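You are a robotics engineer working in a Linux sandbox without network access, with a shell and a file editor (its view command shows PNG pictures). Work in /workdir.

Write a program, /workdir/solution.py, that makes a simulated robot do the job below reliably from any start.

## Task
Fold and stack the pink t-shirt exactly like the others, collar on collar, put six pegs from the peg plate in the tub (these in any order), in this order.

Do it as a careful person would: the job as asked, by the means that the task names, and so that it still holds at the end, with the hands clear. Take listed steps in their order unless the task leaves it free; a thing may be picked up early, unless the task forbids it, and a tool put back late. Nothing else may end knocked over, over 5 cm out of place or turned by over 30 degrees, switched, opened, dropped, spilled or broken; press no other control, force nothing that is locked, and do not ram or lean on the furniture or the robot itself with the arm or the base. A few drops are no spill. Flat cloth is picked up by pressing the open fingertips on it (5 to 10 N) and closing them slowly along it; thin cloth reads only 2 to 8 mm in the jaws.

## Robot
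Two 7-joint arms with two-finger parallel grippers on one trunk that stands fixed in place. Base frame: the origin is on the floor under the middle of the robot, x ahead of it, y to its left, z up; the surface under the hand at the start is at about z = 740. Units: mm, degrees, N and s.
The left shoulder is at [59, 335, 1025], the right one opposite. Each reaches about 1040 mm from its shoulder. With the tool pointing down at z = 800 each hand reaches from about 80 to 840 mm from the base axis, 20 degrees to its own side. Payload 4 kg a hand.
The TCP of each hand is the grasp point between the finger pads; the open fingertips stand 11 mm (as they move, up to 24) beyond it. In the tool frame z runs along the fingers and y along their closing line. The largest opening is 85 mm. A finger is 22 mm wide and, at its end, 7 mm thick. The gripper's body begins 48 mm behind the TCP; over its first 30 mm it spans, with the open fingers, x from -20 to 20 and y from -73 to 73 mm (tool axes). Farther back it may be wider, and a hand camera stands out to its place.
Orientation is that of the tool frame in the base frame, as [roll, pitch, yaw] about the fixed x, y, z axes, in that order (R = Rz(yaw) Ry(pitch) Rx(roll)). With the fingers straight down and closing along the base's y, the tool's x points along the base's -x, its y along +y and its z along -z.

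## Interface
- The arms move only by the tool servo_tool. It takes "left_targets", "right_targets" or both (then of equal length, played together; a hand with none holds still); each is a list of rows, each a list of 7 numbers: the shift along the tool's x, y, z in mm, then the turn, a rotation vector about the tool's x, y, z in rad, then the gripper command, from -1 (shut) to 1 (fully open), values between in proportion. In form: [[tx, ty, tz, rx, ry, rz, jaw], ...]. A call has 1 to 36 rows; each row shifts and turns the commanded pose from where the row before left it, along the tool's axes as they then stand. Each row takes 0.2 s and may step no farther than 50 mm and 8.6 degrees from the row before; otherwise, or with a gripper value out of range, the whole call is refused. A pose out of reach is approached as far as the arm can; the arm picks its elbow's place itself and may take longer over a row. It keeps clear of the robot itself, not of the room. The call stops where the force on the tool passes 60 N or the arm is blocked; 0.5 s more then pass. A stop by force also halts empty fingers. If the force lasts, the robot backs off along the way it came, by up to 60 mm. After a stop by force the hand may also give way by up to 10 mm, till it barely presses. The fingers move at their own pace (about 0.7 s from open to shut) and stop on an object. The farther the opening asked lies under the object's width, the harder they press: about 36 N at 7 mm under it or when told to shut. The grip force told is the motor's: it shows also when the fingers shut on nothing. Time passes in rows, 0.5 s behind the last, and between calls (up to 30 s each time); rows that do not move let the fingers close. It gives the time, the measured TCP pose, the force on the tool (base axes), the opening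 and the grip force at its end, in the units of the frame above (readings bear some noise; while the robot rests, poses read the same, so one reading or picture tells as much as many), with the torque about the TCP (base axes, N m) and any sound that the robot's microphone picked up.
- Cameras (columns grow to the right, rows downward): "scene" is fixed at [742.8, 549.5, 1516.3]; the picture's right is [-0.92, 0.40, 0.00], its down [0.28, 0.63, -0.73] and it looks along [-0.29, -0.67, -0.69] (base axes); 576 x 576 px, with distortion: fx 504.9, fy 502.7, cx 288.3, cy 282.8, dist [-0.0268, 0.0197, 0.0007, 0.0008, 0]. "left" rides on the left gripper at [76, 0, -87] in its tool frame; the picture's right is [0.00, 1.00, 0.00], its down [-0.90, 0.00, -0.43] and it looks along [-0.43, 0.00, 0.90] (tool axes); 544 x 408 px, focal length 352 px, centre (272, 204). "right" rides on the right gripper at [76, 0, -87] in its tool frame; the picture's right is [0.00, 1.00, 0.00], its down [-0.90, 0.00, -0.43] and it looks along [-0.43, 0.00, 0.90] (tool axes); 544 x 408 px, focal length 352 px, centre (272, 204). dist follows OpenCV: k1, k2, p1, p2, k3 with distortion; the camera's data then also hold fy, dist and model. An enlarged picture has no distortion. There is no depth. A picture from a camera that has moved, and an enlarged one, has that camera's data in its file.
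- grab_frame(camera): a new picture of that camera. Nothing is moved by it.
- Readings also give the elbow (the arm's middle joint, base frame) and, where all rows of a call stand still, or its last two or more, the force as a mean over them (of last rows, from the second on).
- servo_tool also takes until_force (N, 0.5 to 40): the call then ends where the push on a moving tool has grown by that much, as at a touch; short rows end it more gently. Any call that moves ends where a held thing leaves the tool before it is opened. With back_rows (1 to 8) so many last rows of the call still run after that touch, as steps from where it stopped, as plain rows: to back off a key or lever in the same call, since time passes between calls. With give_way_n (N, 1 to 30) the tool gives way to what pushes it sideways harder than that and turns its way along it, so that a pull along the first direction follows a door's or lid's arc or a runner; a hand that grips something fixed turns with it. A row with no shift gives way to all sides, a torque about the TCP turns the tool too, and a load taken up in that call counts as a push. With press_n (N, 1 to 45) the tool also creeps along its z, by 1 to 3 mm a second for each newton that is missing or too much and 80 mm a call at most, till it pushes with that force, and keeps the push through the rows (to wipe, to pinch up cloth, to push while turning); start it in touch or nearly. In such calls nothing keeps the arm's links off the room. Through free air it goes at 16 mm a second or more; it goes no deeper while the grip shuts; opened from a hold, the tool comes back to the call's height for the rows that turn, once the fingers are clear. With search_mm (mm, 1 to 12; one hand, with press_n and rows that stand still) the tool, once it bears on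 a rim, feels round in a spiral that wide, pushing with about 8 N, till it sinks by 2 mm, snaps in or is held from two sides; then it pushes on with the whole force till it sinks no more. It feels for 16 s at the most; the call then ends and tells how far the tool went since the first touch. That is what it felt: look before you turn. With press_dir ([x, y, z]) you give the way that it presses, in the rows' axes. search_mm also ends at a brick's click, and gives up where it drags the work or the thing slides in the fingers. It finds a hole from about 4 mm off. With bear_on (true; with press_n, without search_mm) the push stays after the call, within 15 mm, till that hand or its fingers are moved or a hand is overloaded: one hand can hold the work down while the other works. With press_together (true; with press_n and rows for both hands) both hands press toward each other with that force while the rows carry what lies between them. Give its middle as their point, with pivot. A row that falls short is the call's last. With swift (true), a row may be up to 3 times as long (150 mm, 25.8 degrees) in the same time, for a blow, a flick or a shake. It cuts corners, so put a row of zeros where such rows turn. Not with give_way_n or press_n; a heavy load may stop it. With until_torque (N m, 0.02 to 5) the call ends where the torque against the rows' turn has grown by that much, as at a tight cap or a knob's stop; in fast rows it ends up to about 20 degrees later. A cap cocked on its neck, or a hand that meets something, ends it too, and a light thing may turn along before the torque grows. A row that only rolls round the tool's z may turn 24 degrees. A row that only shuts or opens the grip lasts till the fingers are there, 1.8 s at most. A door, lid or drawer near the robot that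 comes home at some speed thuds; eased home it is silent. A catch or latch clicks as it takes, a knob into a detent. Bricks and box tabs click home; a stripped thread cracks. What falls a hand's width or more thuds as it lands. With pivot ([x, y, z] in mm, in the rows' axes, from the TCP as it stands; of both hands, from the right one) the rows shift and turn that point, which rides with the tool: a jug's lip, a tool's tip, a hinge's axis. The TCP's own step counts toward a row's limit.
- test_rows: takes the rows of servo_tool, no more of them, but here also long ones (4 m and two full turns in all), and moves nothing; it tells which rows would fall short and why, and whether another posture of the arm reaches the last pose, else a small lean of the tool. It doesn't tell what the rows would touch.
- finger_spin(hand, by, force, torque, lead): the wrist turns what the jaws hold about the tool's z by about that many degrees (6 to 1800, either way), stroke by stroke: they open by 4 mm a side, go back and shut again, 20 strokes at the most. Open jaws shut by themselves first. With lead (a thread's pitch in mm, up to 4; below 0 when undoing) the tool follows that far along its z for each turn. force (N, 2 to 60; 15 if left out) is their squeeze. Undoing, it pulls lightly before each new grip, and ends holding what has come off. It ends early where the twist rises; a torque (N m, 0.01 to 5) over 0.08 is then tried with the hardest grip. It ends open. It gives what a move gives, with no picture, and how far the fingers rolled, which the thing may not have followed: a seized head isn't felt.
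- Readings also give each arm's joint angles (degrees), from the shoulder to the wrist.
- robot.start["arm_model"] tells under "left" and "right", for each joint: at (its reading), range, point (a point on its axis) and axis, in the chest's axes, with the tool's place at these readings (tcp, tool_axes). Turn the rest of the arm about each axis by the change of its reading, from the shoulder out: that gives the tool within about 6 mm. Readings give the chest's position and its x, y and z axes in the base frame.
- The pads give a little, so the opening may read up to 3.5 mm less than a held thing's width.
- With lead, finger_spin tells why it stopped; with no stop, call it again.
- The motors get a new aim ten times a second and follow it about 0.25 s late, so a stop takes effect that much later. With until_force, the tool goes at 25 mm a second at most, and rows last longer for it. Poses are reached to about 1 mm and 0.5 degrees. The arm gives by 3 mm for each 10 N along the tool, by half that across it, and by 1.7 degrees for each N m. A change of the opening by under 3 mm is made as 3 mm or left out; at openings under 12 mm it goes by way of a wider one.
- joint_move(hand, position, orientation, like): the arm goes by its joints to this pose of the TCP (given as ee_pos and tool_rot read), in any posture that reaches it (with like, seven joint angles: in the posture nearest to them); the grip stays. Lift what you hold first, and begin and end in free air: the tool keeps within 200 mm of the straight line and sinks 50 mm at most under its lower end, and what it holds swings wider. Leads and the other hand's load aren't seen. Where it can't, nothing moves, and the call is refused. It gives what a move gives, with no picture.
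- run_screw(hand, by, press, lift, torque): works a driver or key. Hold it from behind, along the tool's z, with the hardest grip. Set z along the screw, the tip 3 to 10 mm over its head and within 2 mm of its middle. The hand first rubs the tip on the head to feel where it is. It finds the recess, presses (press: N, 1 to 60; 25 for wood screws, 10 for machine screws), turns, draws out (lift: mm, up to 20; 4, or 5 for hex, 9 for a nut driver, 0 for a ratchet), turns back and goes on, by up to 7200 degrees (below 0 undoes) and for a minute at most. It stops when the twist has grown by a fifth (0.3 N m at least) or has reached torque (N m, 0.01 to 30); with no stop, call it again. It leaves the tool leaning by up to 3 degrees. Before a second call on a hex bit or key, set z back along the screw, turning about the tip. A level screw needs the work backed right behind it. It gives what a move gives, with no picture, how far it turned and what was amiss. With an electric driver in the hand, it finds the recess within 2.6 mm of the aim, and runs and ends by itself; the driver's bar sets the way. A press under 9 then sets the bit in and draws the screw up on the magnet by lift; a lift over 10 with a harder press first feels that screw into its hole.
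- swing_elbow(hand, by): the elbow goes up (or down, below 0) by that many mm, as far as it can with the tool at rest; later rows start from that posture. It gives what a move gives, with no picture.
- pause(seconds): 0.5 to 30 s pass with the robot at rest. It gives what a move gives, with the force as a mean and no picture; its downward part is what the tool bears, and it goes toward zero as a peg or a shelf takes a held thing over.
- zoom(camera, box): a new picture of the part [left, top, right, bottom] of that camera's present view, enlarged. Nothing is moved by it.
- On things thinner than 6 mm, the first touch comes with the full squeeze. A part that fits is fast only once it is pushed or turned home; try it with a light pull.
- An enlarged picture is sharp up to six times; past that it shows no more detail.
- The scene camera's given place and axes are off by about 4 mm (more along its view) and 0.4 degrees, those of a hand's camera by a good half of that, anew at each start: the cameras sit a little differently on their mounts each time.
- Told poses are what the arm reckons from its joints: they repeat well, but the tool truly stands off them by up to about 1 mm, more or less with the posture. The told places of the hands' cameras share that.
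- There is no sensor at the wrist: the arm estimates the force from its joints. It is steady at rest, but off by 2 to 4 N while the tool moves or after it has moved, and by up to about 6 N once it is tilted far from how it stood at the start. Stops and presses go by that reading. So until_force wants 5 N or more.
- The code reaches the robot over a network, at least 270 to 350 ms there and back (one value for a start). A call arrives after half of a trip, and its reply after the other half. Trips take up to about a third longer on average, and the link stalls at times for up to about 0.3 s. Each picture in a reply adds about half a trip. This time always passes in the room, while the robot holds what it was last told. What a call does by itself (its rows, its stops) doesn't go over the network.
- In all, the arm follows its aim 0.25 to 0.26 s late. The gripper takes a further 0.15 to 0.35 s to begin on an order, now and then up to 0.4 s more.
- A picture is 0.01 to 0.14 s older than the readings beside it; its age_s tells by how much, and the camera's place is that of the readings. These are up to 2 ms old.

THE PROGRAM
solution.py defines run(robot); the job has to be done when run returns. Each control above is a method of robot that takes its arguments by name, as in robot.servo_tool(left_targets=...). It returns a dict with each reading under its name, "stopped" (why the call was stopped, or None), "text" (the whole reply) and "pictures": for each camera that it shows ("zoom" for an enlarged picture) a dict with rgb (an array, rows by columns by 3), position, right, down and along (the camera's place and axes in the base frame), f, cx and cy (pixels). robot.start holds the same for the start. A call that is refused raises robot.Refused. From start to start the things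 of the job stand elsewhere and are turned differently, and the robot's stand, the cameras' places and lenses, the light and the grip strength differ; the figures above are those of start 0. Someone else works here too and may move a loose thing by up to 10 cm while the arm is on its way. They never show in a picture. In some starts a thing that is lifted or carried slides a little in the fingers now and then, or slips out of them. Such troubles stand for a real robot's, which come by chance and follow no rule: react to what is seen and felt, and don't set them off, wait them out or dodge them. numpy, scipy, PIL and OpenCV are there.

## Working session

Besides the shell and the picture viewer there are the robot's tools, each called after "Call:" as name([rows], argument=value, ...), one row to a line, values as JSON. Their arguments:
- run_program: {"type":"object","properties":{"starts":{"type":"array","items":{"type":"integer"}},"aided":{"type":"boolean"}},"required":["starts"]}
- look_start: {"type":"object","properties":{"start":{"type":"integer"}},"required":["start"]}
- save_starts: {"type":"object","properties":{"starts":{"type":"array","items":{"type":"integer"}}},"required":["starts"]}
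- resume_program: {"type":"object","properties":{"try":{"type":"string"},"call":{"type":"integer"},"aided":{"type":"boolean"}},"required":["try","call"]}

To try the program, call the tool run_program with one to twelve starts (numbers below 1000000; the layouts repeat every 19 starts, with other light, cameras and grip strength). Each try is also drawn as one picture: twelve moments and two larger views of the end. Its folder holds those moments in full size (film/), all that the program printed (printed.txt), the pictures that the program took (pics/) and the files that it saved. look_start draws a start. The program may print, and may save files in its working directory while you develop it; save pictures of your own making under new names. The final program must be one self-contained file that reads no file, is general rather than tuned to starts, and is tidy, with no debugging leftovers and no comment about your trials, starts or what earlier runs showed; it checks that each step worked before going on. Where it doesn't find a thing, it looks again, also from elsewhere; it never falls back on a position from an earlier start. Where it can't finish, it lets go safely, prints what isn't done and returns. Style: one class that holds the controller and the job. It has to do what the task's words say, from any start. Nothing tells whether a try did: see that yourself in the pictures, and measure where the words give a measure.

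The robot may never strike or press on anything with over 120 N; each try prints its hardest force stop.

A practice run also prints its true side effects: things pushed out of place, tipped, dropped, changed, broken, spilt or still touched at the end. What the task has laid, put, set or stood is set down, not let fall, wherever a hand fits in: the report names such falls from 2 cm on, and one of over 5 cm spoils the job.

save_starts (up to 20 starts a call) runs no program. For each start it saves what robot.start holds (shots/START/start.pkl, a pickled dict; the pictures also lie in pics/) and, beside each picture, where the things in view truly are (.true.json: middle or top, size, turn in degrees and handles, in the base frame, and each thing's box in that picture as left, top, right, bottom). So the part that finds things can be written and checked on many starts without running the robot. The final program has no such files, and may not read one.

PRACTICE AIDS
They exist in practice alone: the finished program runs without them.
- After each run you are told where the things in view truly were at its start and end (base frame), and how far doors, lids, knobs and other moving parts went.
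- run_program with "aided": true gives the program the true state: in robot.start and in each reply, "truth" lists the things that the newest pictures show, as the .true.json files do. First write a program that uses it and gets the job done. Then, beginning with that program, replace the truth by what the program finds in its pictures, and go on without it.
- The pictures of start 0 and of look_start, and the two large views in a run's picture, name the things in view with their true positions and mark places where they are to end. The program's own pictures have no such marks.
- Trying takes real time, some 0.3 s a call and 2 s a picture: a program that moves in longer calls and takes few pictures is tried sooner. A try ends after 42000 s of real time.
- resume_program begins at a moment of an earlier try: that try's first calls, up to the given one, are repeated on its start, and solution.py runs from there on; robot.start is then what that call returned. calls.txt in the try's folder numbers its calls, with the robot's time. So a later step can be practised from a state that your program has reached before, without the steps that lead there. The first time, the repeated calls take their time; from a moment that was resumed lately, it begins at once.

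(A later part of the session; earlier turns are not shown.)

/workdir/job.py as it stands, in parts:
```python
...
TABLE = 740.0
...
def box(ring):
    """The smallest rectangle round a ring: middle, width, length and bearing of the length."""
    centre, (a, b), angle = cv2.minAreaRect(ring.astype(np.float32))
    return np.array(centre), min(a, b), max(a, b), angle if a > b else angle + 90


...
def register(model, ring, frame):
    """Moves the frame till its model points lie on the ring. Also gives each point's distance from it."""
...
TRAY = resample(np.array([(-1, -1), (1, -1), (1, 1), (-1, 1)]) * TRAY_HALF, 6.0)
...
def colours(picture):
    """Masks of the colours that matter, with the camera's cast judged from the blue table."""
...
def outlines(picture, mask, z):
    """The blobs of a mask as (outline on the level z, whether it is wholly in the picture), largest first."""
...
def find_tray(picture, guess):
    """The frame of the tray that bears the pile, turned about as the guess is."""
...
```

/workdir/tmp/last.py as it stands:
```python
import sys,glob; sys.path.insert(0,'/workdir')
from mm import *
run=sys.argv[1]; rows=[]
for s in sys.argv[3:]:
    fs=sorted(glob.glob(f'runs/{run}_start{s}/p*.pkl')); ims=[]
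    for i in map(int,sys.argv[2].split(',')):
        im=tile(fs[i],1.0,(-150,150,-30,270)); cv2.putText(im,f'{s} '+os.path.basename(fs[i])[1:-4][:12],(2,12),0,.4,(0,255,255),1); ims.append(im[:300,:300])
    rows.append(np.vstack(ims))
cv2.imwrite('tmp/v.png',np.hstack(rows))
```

View /workdir/tmp/v.png

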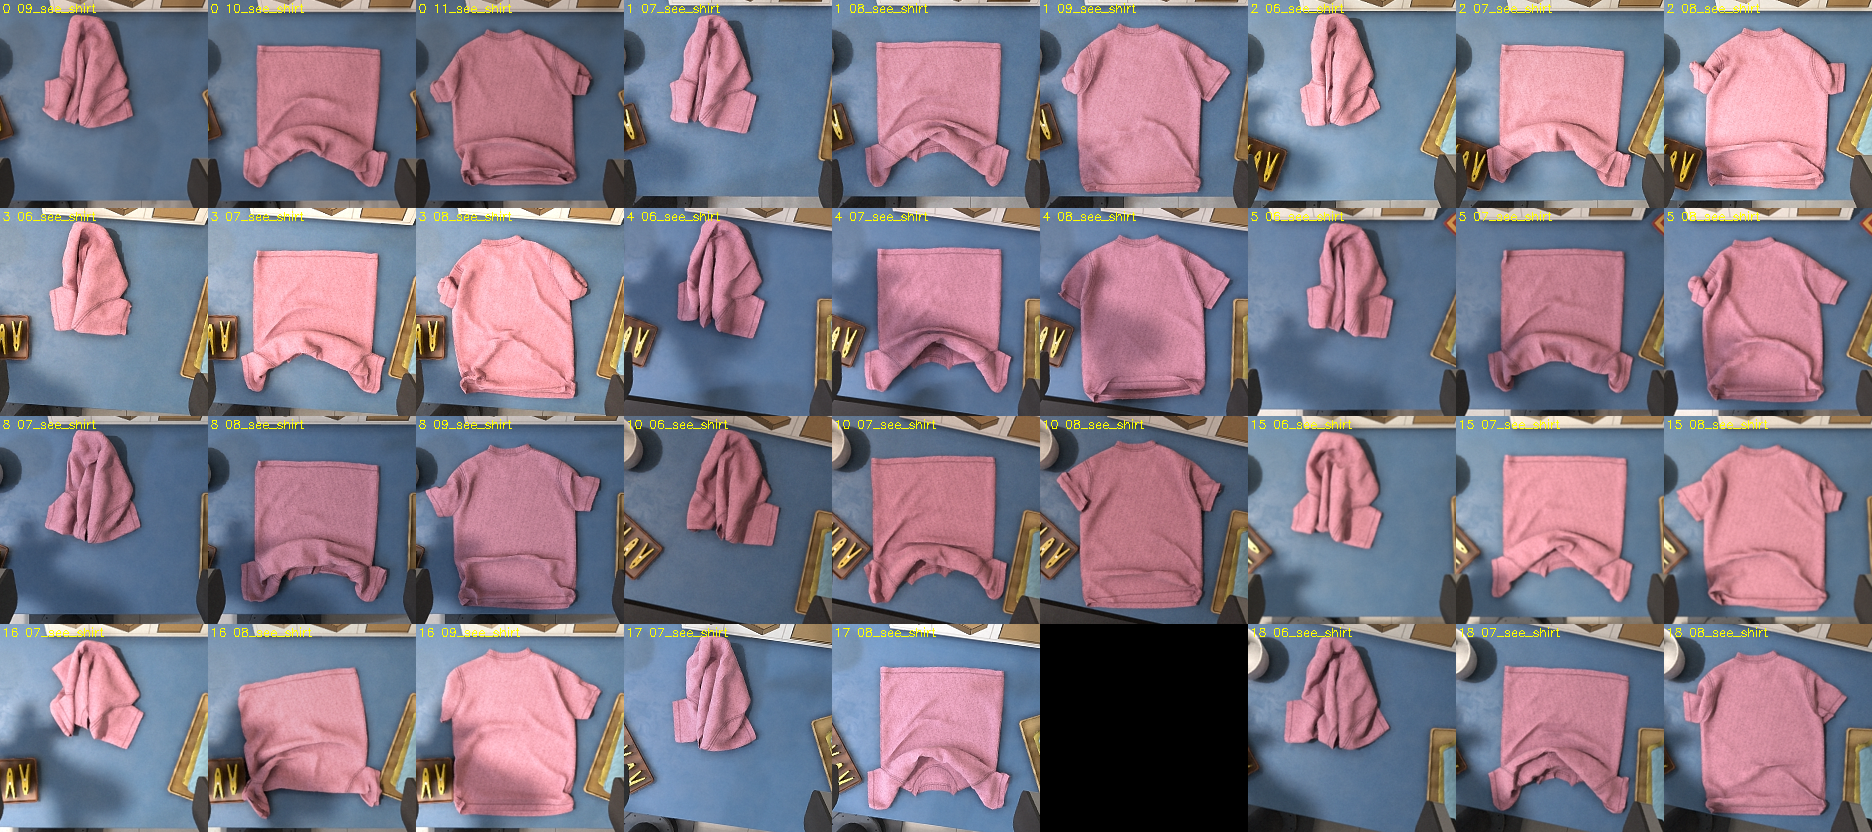

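```bash
cd /workdir && PER=4 python3 mm.py 013 'see_shirt:1,see_shirt:2' 2.4; tail -30 runs/016_start1/log.txt | cut -c1-220
```

```text
 81 PIC p16_stack C 614 -384 771, 629 -275 753, 506 -311 757, 543 -295 769, 640 -305 742, 527 -319 754 top793 open0.27
 82 2283 t249.0 se stack.see_packe.see_shirt.alone |l 431 259 1153 F -1 0 0 o85.3 J 9 -5 5 -15 |r 408 -332 1308 F -2 -2 1 o85.3 J -20 -14 -4 5 
 83 PIC p17_stack C 614 -384 771, 629 -275 753, 506 -311 757, 543 -295 769, 640 -305 742, 527 -319 754 top793 open0.27
> packet [537 -319 184] [200 221] in frame [-105 9] [99 233]
 84 2290 t252.6 se stack.transfer.pinch_nea.pinch |l 439 -252 844 F -3 0 0 o46.2 J 34 -29 10 30 |r 451 -394 845 F 0 -1 0 o46.2 J -21 0 -19 -51 
 85 2544 t261.6 se stack.transfer.pinch_nea.pinch |l 442 -254 772 F 0 -3 9 o8.2 J 34 -27 12 31 |r 455 -397 772 F 1 -1 17 o7.5 J -22 -2 -22 -46 
> transfer [[64 93] [-63 90]] turn 7
 86 2678 t266.8 se stack.transfer       |l 218 -525 1047 F 0 -1 -1 o7.1 J 73 -19 17 -7 |r 250 -672 1056 F -1 0 0 o6.8 J -55 14 -8 -10 
 87 PIC p18_stack C 296 -669 877, 245 -554 852, 244 -599 950, 256 -597 912, 233 -608 820, 242 -605 950 top1056 open0.09
 88 2779 t270.7 se stack.transfer       |l 462 -473 816 F -1 -2 0 o7.5 J 40 -52 2 46 |r 501 -616 822 F 0 -1 2 o6.8 J -22 16 -1 -46 
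 89 2856 t273.6 se stack.transfer.let_go |l 472 -464 871 F -2 -2 -2 o32.3 J 39 -50 2 43 |r 513 -618 881 F 2 -2 -1 o31.6 J -22 16 -1 -45 
 90 2867 t277.9 se stack.see_stack.alone |l 432 260 1154 F -1 1 0 o85.3 J 1 -12 4 -14 |r 317 -572 1115 F -2 -1 2 o85.3 J -56 6 -23 68 
 91 PIC p19_stack C 354 -634 793, 313 -517 795, 384 -557 802, 358 -575 796, 279 -582 787, 398 -567 802 top829 open0.29
Traceback (most recent call last):
  File "/workdir/devjob.py", line 53, in run
    try: fn(d)
         ~~^^^
  File "solution.py", line 13, in go
    d.survey(); d.log('plan',d.plan,d.folder,'pile',d.pile); d.do_shirt(); d.peek(np.r_[d.pile[:2],790])
                                                             ~~~~~~~~~~^^
  File "/workdir/job.py", line 915, in do_shirt
    self.stack()
    ~~~~~~~~~~^^
  File "/workdir/job.py", line 895, in stack
    self.see_stack()
    ~~~~~~~~~~~~~~^^
  File "/workdir/job.py", line 878, in see_stack
    raise Mishap("the shirt is not on the pile")
job.Mishap: the shirt is not on the pile
```

View /workdir/tmp/v.png

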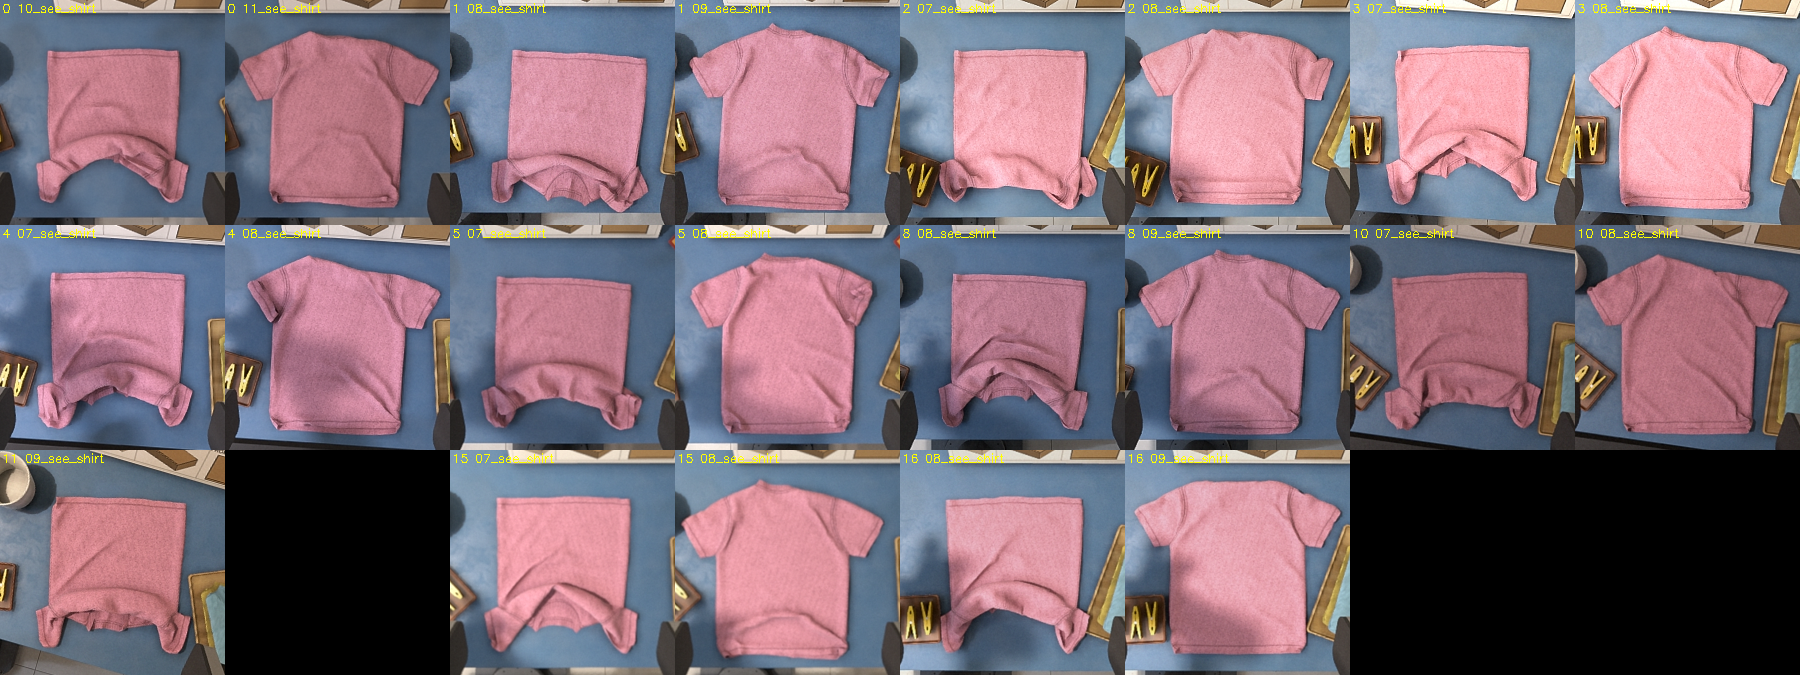

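```bash
cd /workdir && python3 tmp/last.py 016 -9,-7,-6,-3,-2,-1 1 4 10 15 16 18; grep -h "PIC p.*stack" runs/016_start{1,10,15,18}/log.txt | tail -30 | cut -c1-150
```

```text
 69 PIC p14_stack C 614 -384 771, 629 -275 753, 506 -311 757, 543 -295 769, 640 -305 742, 527 -319 754 top793 open0.27
 71 PIC p15_stack C 614 -384 771, 629 -275 753, 506 -311 757, 543 -295 769, 640 -305 742, 527 -319 754 top793 open0.27
 81 PIC p16_stack C 614 -384 771, 629 -275 753, 506 -311 757, 543 -295 769, 640 -305 742, 527 -319 754 top793 open0.27
 83 PIC p17_stack C 614 -384 771, 629 -275 753, 506 -311 757, 543 -295 769, 640 -305 742, 527 -319 754 top793 open0.27
 87 PIC p18_stack C 296 -669 877, 245 -554 852, 244 -599 950, 256 -597 912, 233 -608 820, 242 -605 950 top1056 open0.09
 91 PIC p19_stack C 354 -634 793, 313 -517 795, 384 -557 802, 358 -575 796, 279 -582 787, 398 -567 802 top829 open0.29
 70 PIC p13_stack C 590 95 770, 559 218 756, 524 128 751, 494 145 763, 595 183 745, 483 143 754 top797 open0.28
 72 PIC p14_stack C 590 95 770, 559 218 756, 524 128 751, 494 145 763, 595 183 745, 483 143 754 top797 open0.28
 82 PIC p15_stack C 590 95 770, 559 218 756, 524 128 751, 494 145 763, 595 183 745, 483 143 754 top797 open0.28
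 84 PIC p16_stack C 590 95 770, 559 218 756, 524 128 751, 494 145 763, 595 183 745, 483 143 754 top797 open0.28
 88 PIC p17_stack C 303 -279 872, 259 -140 864, 234 -218 902, 258 -193 917, 233 -193 818, 251 -197 949 top1054 open0.1
 92 PIC p18_stack C 366 -289 780, 357 -119 801, 368 -221 809, 377 -196 793, 291 -199 787, 417 -195 800 top822 open0.32
 65 PIC p13_stack C 688 -217 759, 686 -141 762, 615 -202 747, 626 -155 765, 735 -193 742, 612 -183 753 top791 open0.28
 67 PIC p14_stack C 688 -217 759, 686 -141 762, 615 -202 747, 626 -155 765, 735 -193 742, 612 -183 753 top791 open0.28
 77 PIC p15_stack C 688 -217 759, 686 -141 762, 615 -202 747, 626 -155 765, 735 -193 742, 612 -183 753 top791 open0.28
 79 PIC p16_stack C 688 -217 759, 686 -141 762, 615 -202 747, 626 -155 765, 735 -193 742, 612 -183 753 top791 open0.28
 83 PIC p17_stack C 353 -505 881, 324 -378 860, 310 -478 923, 329 -428 929, 333 -468 817, 320 -462 949 top1056 open0.09
 87 PIC p18_stack C 428 -485 792, 400 -351 808, 450 -451 811, 433 -409 792, 353 -472 787, 475 -430 798 top822 open0.32
 65 PIC p13_stack C 688 -313 766, 671 -219 755, 574 -287 756, 581 -291 763, 689 -245 742, 583 -287 755 top792 open0.27
 67 PIC p14_stack C 688 -313 766, 671 -219 755, 574 -287 756, 581 -291 763, 689 -245 742, 583 -287 755 top792 open0.27
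 77 PIC p15_stack C 688 -313 766, 671 -219 755, 574 -287 756, 581 -291 763, 689 -245 742, 583 -287 755 top792 open0.27
 79 PIC p16_stack C 688 -313 766, 671 -219 755, 574 -287 756, 581 -291 763, 689 -245 742, 583 -287 755 top792 open0.27
 83 PIC p17_stack C 273 -618 877, 259 -487 854, 243 -531 950, 257 -537 946, 228 -530 824, 246 -536 954 top1056 open0.09
 87 PIC p18_stack C 370 -620 787, 334 -482 793, 410 -526 802, 416 -534 796, 300 -529 787, 425 -532 800 top828 open0.29
```

View /workdir/tmp/v.png

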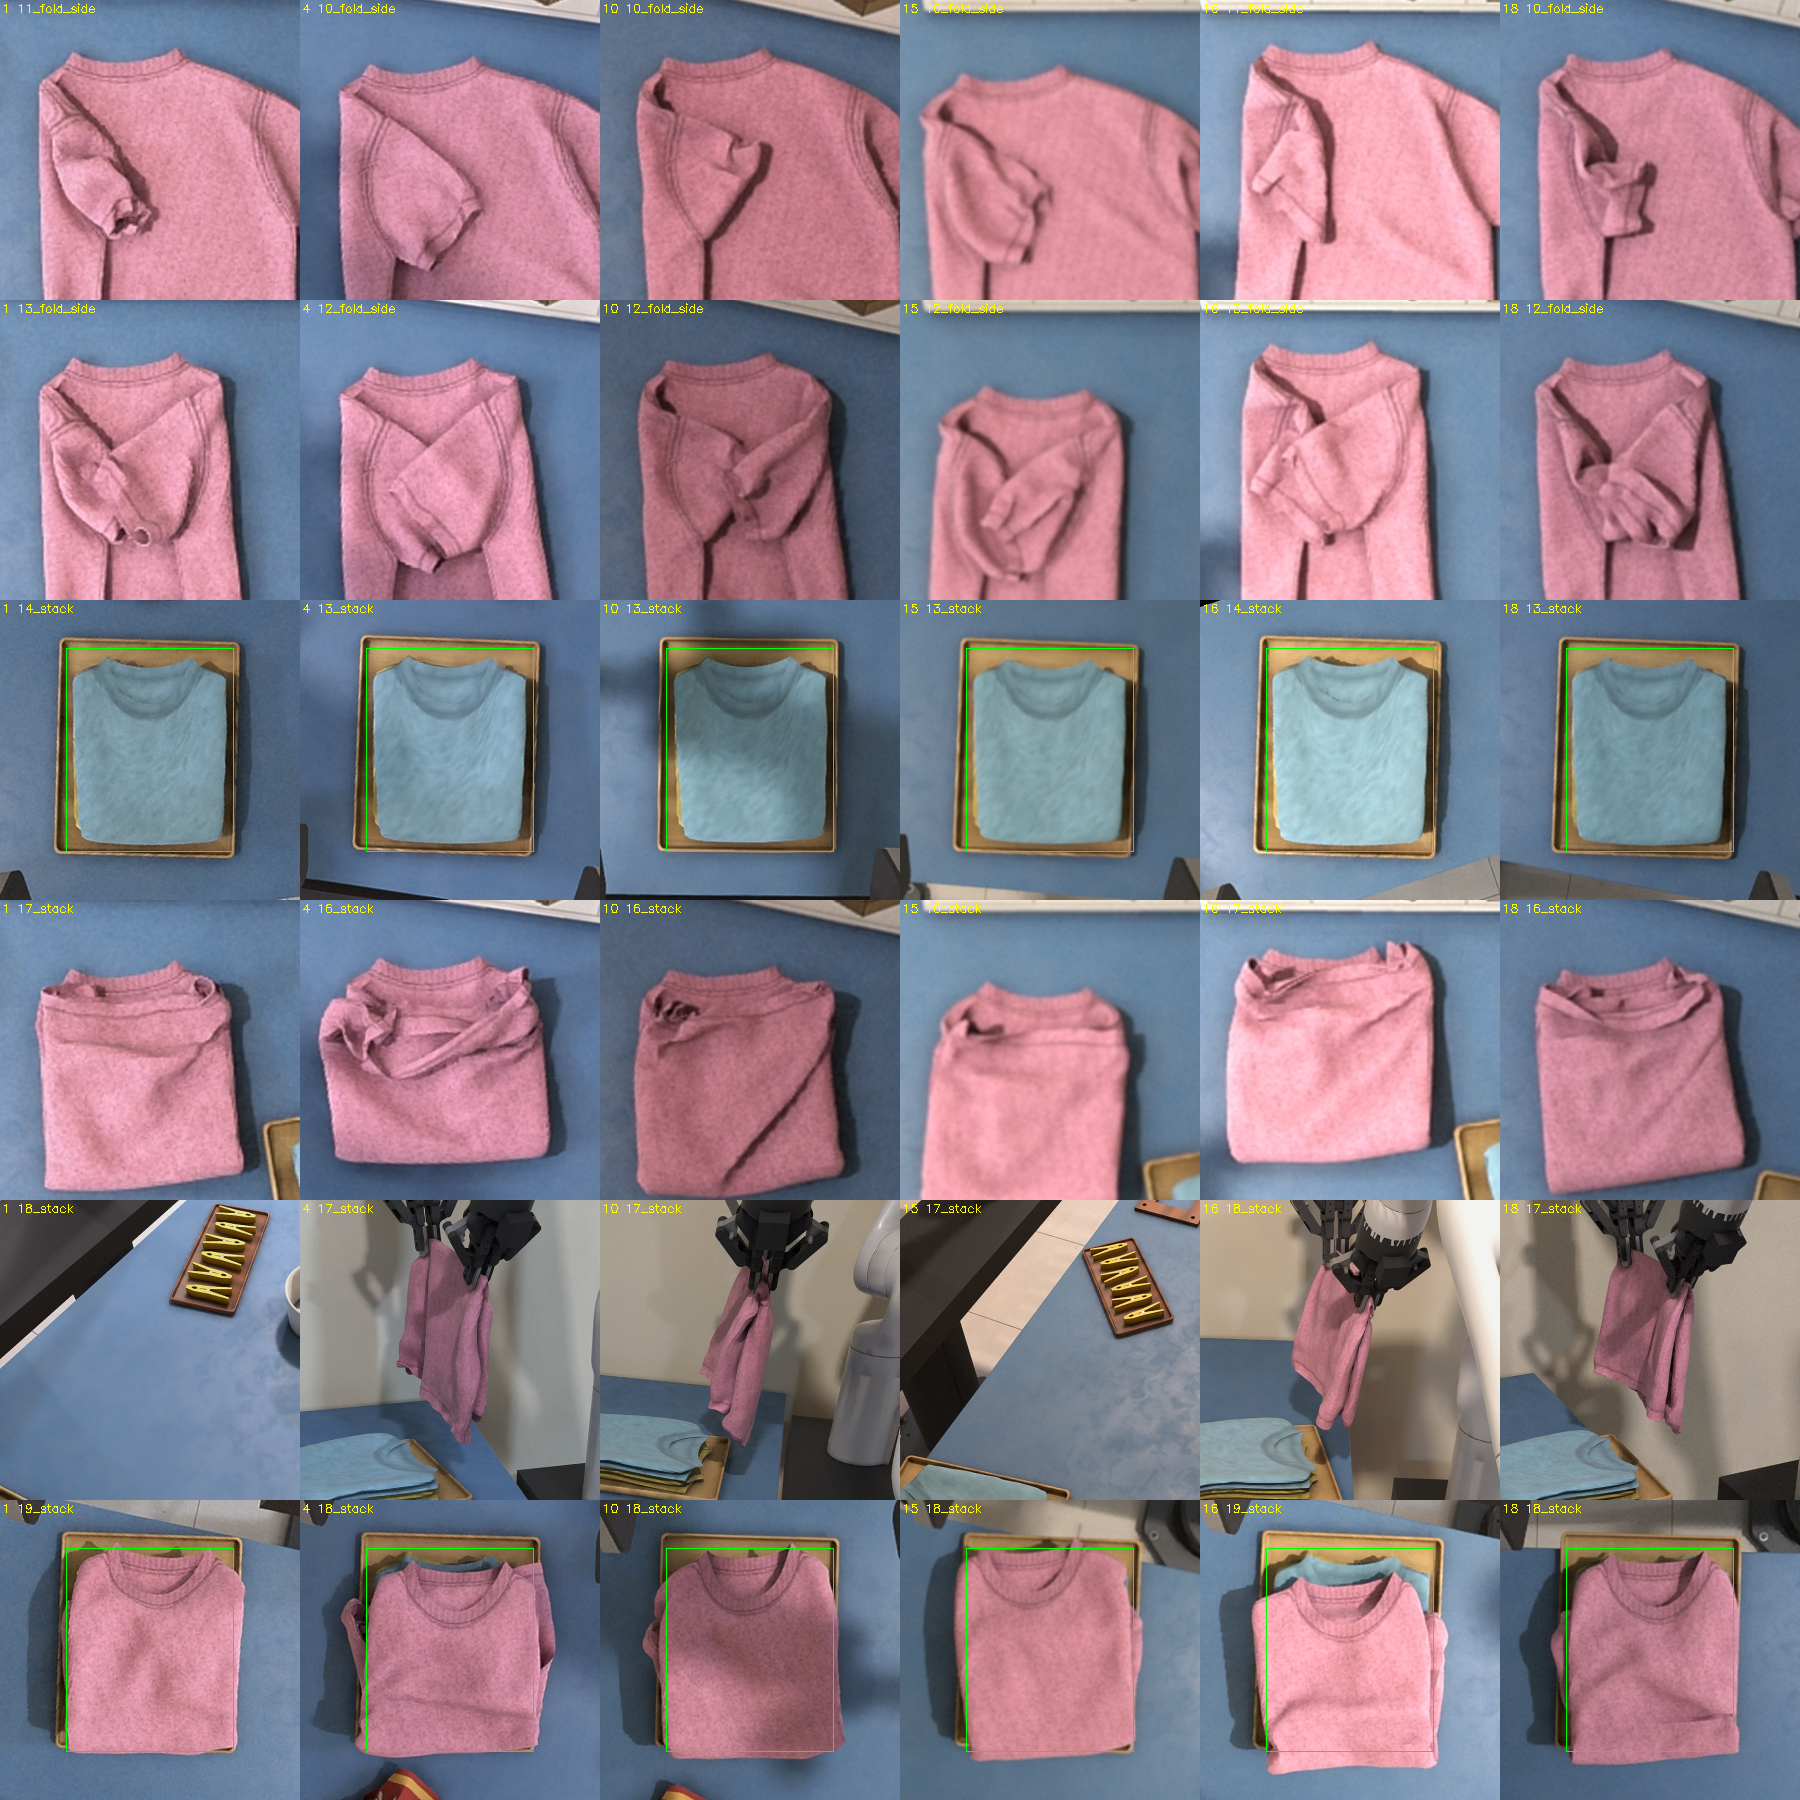

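```bash
cd /workdir && cat tmp/dry2.py; grep -h "^> plan" runs/016_start*/log.txt runs/013_start{6,11}/log.txt | cut -c1-100; ls runs | tail -14 | tr '\n' ' '
```

```text
import sys,os; sys.path.insert(0,'/workdir')
from fake import *; from devjob import *; import devjob
SPH=np.array([(0,0,10,15),(0,0,-30,28),(0,0,-80,40),(0,0,-140,45),(0,0,-220,48),(0,0,-310,55),(80,0,-90,28)],float)
def body(h,p):
    ax=tool_axes(p); pts=[np.r_[p[:3]+ax@s[:3],s[3]] for s in SPH]; w=p[:3]-310*ax[:,2]; a=w-SHOULDER[h]; d=np.clip(norm(a),110,734); l=a/norm(a); up=np.array([0,0,1])-l[2]*l; up/=norm(up)
    t=(d*d+421**2-314**2)/(2*d); e=SHOULDER[h]+t*l+np.sqrt(max(421**2-t*t,0))*up
    pts+=[np.r_[w+(e-w)*k,50] for k in(.33,.66,1)]+[np.r_[e+(SHOULDER[h]-e)*k,55] for k in(.25,.5,.75,1)]; return np.array(pts)
class D(Dev):
    syn=None; worst={}
    def see_shirt(s): s.ring=resample(place(s.frame,s.syn),1.)
    def see_pile(s):
        if s.syn is None: Dev.see_pile(s)
    def see_stack(s): pass
    def peek(s,*a): pass
    def straighten(s,*a): pass
    def plan_tray(s,*a): s.way=Dev.plan_tray(s,*a); s.home=s.tray; return s.way
    def move(s,routes,*a,**k):
        routes={h:r if isinstance(r,list) else [r] for h,r in routes.items()}; st='.'.join(stage()[-2:]); last=dict(s.aim)
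        if s.syn is not None:
          for i in range(max(map(len,routes.values()))):
            nxt=dict(last)
            for h,r in routes.items(): g=r[min(i,len(r)-1)]; nxt[h]=g[0] if isinstance(g,tuple) else g
            for t in(.25,.5,.75,1):
                P={h:last[h]+(nxt[h]-last[h])*t for h in HANDS}; A,B=(body(h,P[h]) for h in HANDS)
                gap=(norm(A[:,None,:3]-B[None,:,:3])-A[:,None,3]-B[None,:,3]).min(); w=s.worst.setdefault(st,[999,0,0,0])
                w[0]=min(w[0],gap); w[1]=max(w[1],*(strain(h,P[h]) for h in HANDS)); w[2]=max(w[2],*(abs(P[h][3]-outward(h,P[h])) for h in HANDS)); w[3]=max(w[3],*(norm(P[h][4:6]) for h in routes))
            last=nxt
        return Dev.move(s,routes,*a,**k)
ims=[]
for st in map(int,sys.argv[1:] or range(19)):
    os.makedirs(f'/tmp/fake_start{st}',exist_ok=True); os.chdir(f'/tmp/fake_start{st}'); os.system('rm -f *'); f=Fake(st); d=D(f); d.worst={}
    so=sys.stdout; sys.stdout=open('/dev/null','w')
    d.survey(); d.frame=d.plan+[-6,-4,-1]
    d.syn=[(-95,5),(95,5),(95,437),(-95,437)]; d.see_shirt(); d.view_patch=lambda *a:None
    d.alone(d.folder,d.pose(d.folder,d.spot(0,300,500),0,85,(25,0)),d.spot(0,190))
    d.fold_in_half(); d.syn=[(-97,5),(97,5),(97,232),(-97,232)]; d.stack(); sys.stdout=so
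    L=open('log.txt').read().split('\n')
    print(st,[l for l in L if l.startswith('> tray [')][0][7:],[l for l in L if l.startswith('> half')][0][-8:],'|',*(f'{k[-14:]}:g{v[0]:.0f},s{v[1]:.0f},t{v[2]:.0f},l{v[3]:.0f}' for k,v in d.worst.items() if v[0]<15 or v[1]>8 or v[2]>142 or v[3]>80))
    im=np.dstack([d.table*200]*3).astype(np.uint8); px=lambda p:np.rint((np.asarray(p)[...,:2]-MAP_ORIGIN)/MAP_CELL).astype(np.int32)[...,::-1].copy()
    for fr,c in zip([d.home,*d.way],[(0,150,0),(255,150,0),(255,150,0),(0,0,255)]): cv2.polylines(im,[px(place(fr,TRAY))],True,c,1); cv2.circle(im,tuple(map(int,px(place(fr,(0,135))))),3,c,-1)
    cv2.polylines(im,[px(d.ring)],True,(255,0,255),1)
    for h in HANDS: cv2.circle(im,tuple(map(int,px(SHOULDER[h]))),5,(0,255,255),-1)
    y0=int((-1100+f.off[1]+1500)/4); im=im[:230,y0:y0+300][::-1,::-1].copy(); cv2.putText(im,str(st),(2,12),0,.5,(0,255,0),1); ims.append(im)
while len(ims)%5: ims.append(0*ims[0])
cv2.imwrite('/workdir/tmp/v.png',np.vstack([np.hstack(ims[i:i+5]) for i in range(0,len(ims),5)]))
> plan [748 -316 180] right pile [482 -738 29]
> plan [684 -332 180] right pile [430 -701 -8]
> plan [644 164 192] left pile [361 -207 0.73]
> plan [796 -204 180] right pile [503 -587 5]
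> plan [708 -228 180] right pile [408 -543 -18]
> plan [796 -308 188] right pile [544 -713 26]
> plan [740 -268 192] right pile [444 -650 11]
> plan [700 -308 180] right pile [430 -644 -20]
> plan [748 -292 184] right pile [481 -655 -9]
> plan [644 -52 188] right pile [365 -440 9]
> plan [748 -36 180] right pile [486 -395 -22]
> plan [740 -172 180] right pile [448 -539 0.11]
> plan [828 -444 188] right pile [581 -814 -14]
> plan [740 -500 196] right pile [467 -904 25]
015_start7 015_start9 016_start0 016_start1 016_start10 016_start15 016_start16 016_start17 016_start18 016_start2 016_start3 016_start4 016_start5 016_start8 
```

```bash
cd /workdir && PER=6 B='(-200,200,-20,480)' python3 mm.py 016 'fold_side:0,fold_side:2' 2.0 1 4 10 15 16 18; cp tmp/v.png tmp/v1.png; python3 - <<'E'
import cv2,numpy as np
a=cv2.imread('/workdir/tmp/v1.png'); print(a.shape)
w=a.shape[1]//2
cv2.imwrite('/workdir/tmp/v.png',np.vstack([a[:,:w],a[:,w:]]))
E
```

```text
(250, 2400, 3)
```

View /workdir/tmp/v.png

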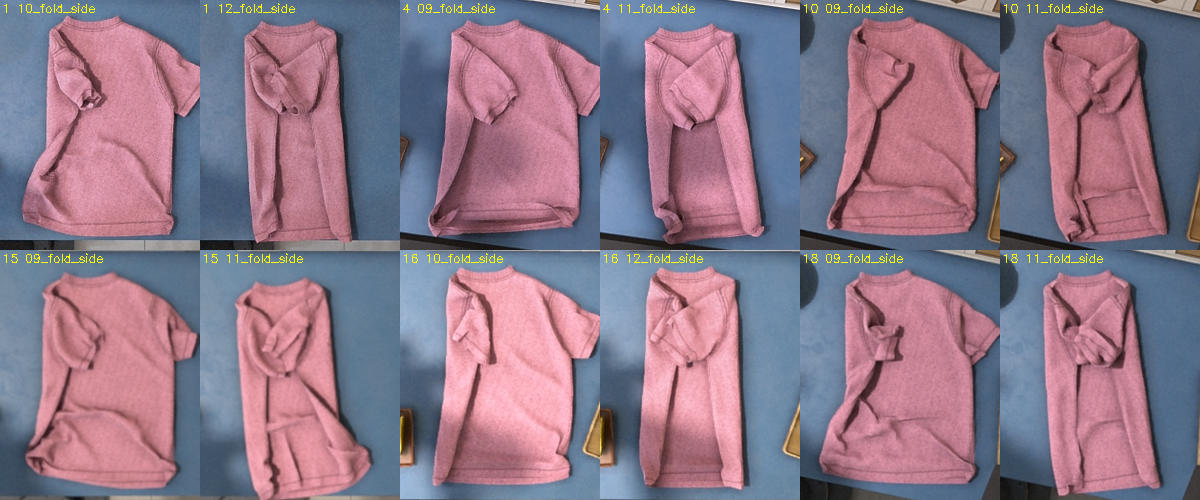

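```bash
cd /workdir && cat runs/01[3-6]_start*/log.txt | grep -E "block|force|held thing|REFUSED|reach" | sed -E 's/^ *[0-9]+ +[0-9]+ t *[0-9.]+ //' | cut -c1-330 | awk '{k=$NF; if(c[k]++<2) print}' | head -14
python3 - <<'E'
import sys,glob,pickle; sys.path.insert(0,'/workdir')
from job import *
for s in (1,4,10,15,16,18):
    fs=sorted(glob.glob(f'runs/016_start{s}/p*.pkl')); d=pickle.load(open(fs[-1],'rb')); p=d['pic']; d0=pickle.load(open(fs[-5],'rb'))
    tr0=find_tray(d0['pic'],d['pile']); m=colours(p)
    for ring,whole in outlines(p,ndimage.binary_closing(m['brown']|m['cyan']|m['yellow']|m['pink'],iterations=2),TABLE+10)[:1]:
        fr,mis=register(TRAY,ring,np.r_[box(ring)[0],tr0[2]]); print(s,(fr-tr0).round(1),np.percentile(mis,[20,35,50]).round(1),end=' | ')
        fr,mis=register(TRAY[TRAY[:,1]>40],ring,np.r_[box(ring)[0],tr0[2]]); print((fr-tr0).round(1),np.percentile(mis,[20,35,50,75]).round(1))
E
```

```text
    raise Mishap("a place was out of reach")
job.Mishap: a place was out of reach
se turn_over.pinch      |l 607 -389 765 F -10 11 -26 o40.3 J 59 -9 65 -74 |r 686 -672 857 F 1 0 0 o40.3 J -23 32 -30 -83 stopped in row 7 (left hand): the arm was blocked; the commanded pose is now the measured one
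se fold_in_h.see_shirt.alone |l 664 -92 961 F -21 3 -7 o80.4 J 30 -21 30 23 |r 690 -183 995 F 11 -5 -15 o85.1 J 0 -19 12 55 stopped in row 3 (left hand): the force on the tool passed its limit at 71 N (the readings are from 
se fold_in_h.pinch      |l 215 31 894 F 1 1 -2 o40.0 J 26 -54 30 -7 |r 214 -171 904 F 2 0 -2 o40.0 J 64 17 1 44 stopped in row 6 (left hand): the arm was blocked (hand on the other arm); the commanded pose is now left hand ou:row 6 (row 6: the arm would meet the other arm; short by 35.0 mm and 0.0 degrees) right hand o:row 6 (ro
se fold_in_h.pinch      |l 300 59 768 F -3 1 12 o2.3 J 19 -42 53 30 |r 307 -79 769 F -1 -3 3 o2.3 J 4 -51 65 23 stopped in row 10 (left hand): the held thing left the tool; the commanded pose is now the measured 
se spread_by.lay_with_  |l 648 -300 1121 F 2 -15 -3 o2.0 J 45 -24 44 25 |r 692 -565 1129 F 0 14 0 o3.2 J -28 10 -30 19 stopped in row 11 (right hand): the arm was blocked; the commanded pose is now the measured one
> MISHAP a place was out of reach
    raise Mishap("a place was out of reach")
se                      |r 395 -649 776 F 0 0 1 o0.0 J -62 -13 -34 173 stopped in row 27 (right hand): the held thing left the tool; the commanded pose is now the measured
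se do_pegs.put_peg      |r 588 -12 787 F 0 0 0 o18.4 J 15 -37 36 -56 stopped in row 3 (right hand): the force on the tool changed by as much as was asked; the commanded 
se do_pegs.put_peg      |r 577 -15 800 F -1 0 2 o18.7 J 24 -16 15 25 stopped in row 3 (right hand): the force on the tool changed by as much as was asked; the commanded 
se do_pegs.put_peg      |l 645 413 788 F -1 0 -2 o17.9 J -14 -11 11 29 stopped in row 3 (left hand): the force on the tool changed by as much as was asked; the commanded p
se do_pegs.put_peg      |l 633 414 800 F -1 -2 -1 o17.9 J -3 10 -9 -27 stopped in row 3 (left hand): the force on the tool changed by as much as was asked; the commanded pTraceback (most recent call last):
  File "<stdin>", line 7, in <module>
TypeError: 'NoneType' object is not subscriptable
```

```bash
cd /workdir && python3 - <<'E'
import sys,glob,pickle; sys.path.insert(0,'/workdir')
from job import *
ims=[]
for s in (1,4,10,15,16,18):
    fs=sorted(glob.glob(f'runs/016_start{s}/p*.pkl')); d=pickle.load(open(fs[-1],'rb')); p=d['pic']; d0=pickle.load(open(fs[-4],'rb'))
    tr0=find_tray(d0['pic'],d['pile']); m=colours(p); M=ndimage.binary_closing(m['brown']|m['cyan']|m['yellow']|m['pink'],iterations=2)
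    im=p['rgb'][:,:,::-1].copy(); im[M^ndimage.binary_erosion(M)]=(0,255,0); ims.append(im[::1,::1])
    for ring,whole in outlines(p,M,TABLE+10)[:1]:
        fr,mis=register(TRAY,ring,np.r_[box(ring)[0],tr0[2]]); print(s,(fr-tr0).round(1),np.percentile(mis,[20,35,50]).round(1),end=' | ')
        fr,mis=register(TRAY[TRAY[:,1]>40],ring,np.r_[box(ring)[0],tr0[2]]); print((fr-tr0).round(1),np.percentile(mis,[20,35,50,75]).round(1))
cv2.imwrite('tmp/v.png',np.vstack([np.hstack(ims[:3]),np.hstack(ims[3:])]))
E
grep -h "arm was blocked" runs/016_start17/log.txt runs/013_start11/log.txt -B2 | cut -c1-260
```

```text
1 [1.2 1.1 0.1] [0.7 0.9 1. ] | [0.3 0.9 0.2] [0.2 0.4 0.4 0.8]
4 [1.1 2.1 0.6] [0.7 1.2 2.3] | [0.4 1.8 0.3] [0.3 0.4 0.5 1.3]
10 [2.3 0.6 0.5] [0.7 1.3 1.8] | [ 1.5 -1.3 -0.3] [0.3 0.3 0.4 1.7]
15 [2.1 0.1 0.4] [0.4 0.9 1.8] | [ 2.1 -1.  -0.1] [0.3 0.5 0.7 1.4]
16 [-0.8  0.5  0.1] [0.7 1.3 2. ] | [-1.3  0.  -0. ] [0.3 0.4 0.5 1.4]
18 [ 0.7  1.1 -0.1] [0.6 0.8 1.2] | [-0.1  0.1 -0.2] [0.2 0.4 0.5 0.6]
> hem [141 63] -130
> hem [-172 73] 145
 29  944 t 81.5 se turn_over.pinch      |l 693 -184 792 F 0 0 -3 o40.4 J 37 -8 9 -5 |r 734 -481 840 F 0 0 2 o39.6 J -2 42 -39 -102 stopped in row 8 (left hand): the arm was blocked; the commanded pose is now the measured one
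--
> hem [134 63] -129
> hem [-173 78] 149
 31  951 t 80.5 se turn_over.pinch      |l 607 -389 765 F -10 11 -26 o40.3 J 59 -9 65 -74 |r 686 -672 857 F 1 0 0 o40.3 J -23 32 -30 -83 stopped in row 7 (left hand): the arm was blocked; the commanded pose is now the measured one
```

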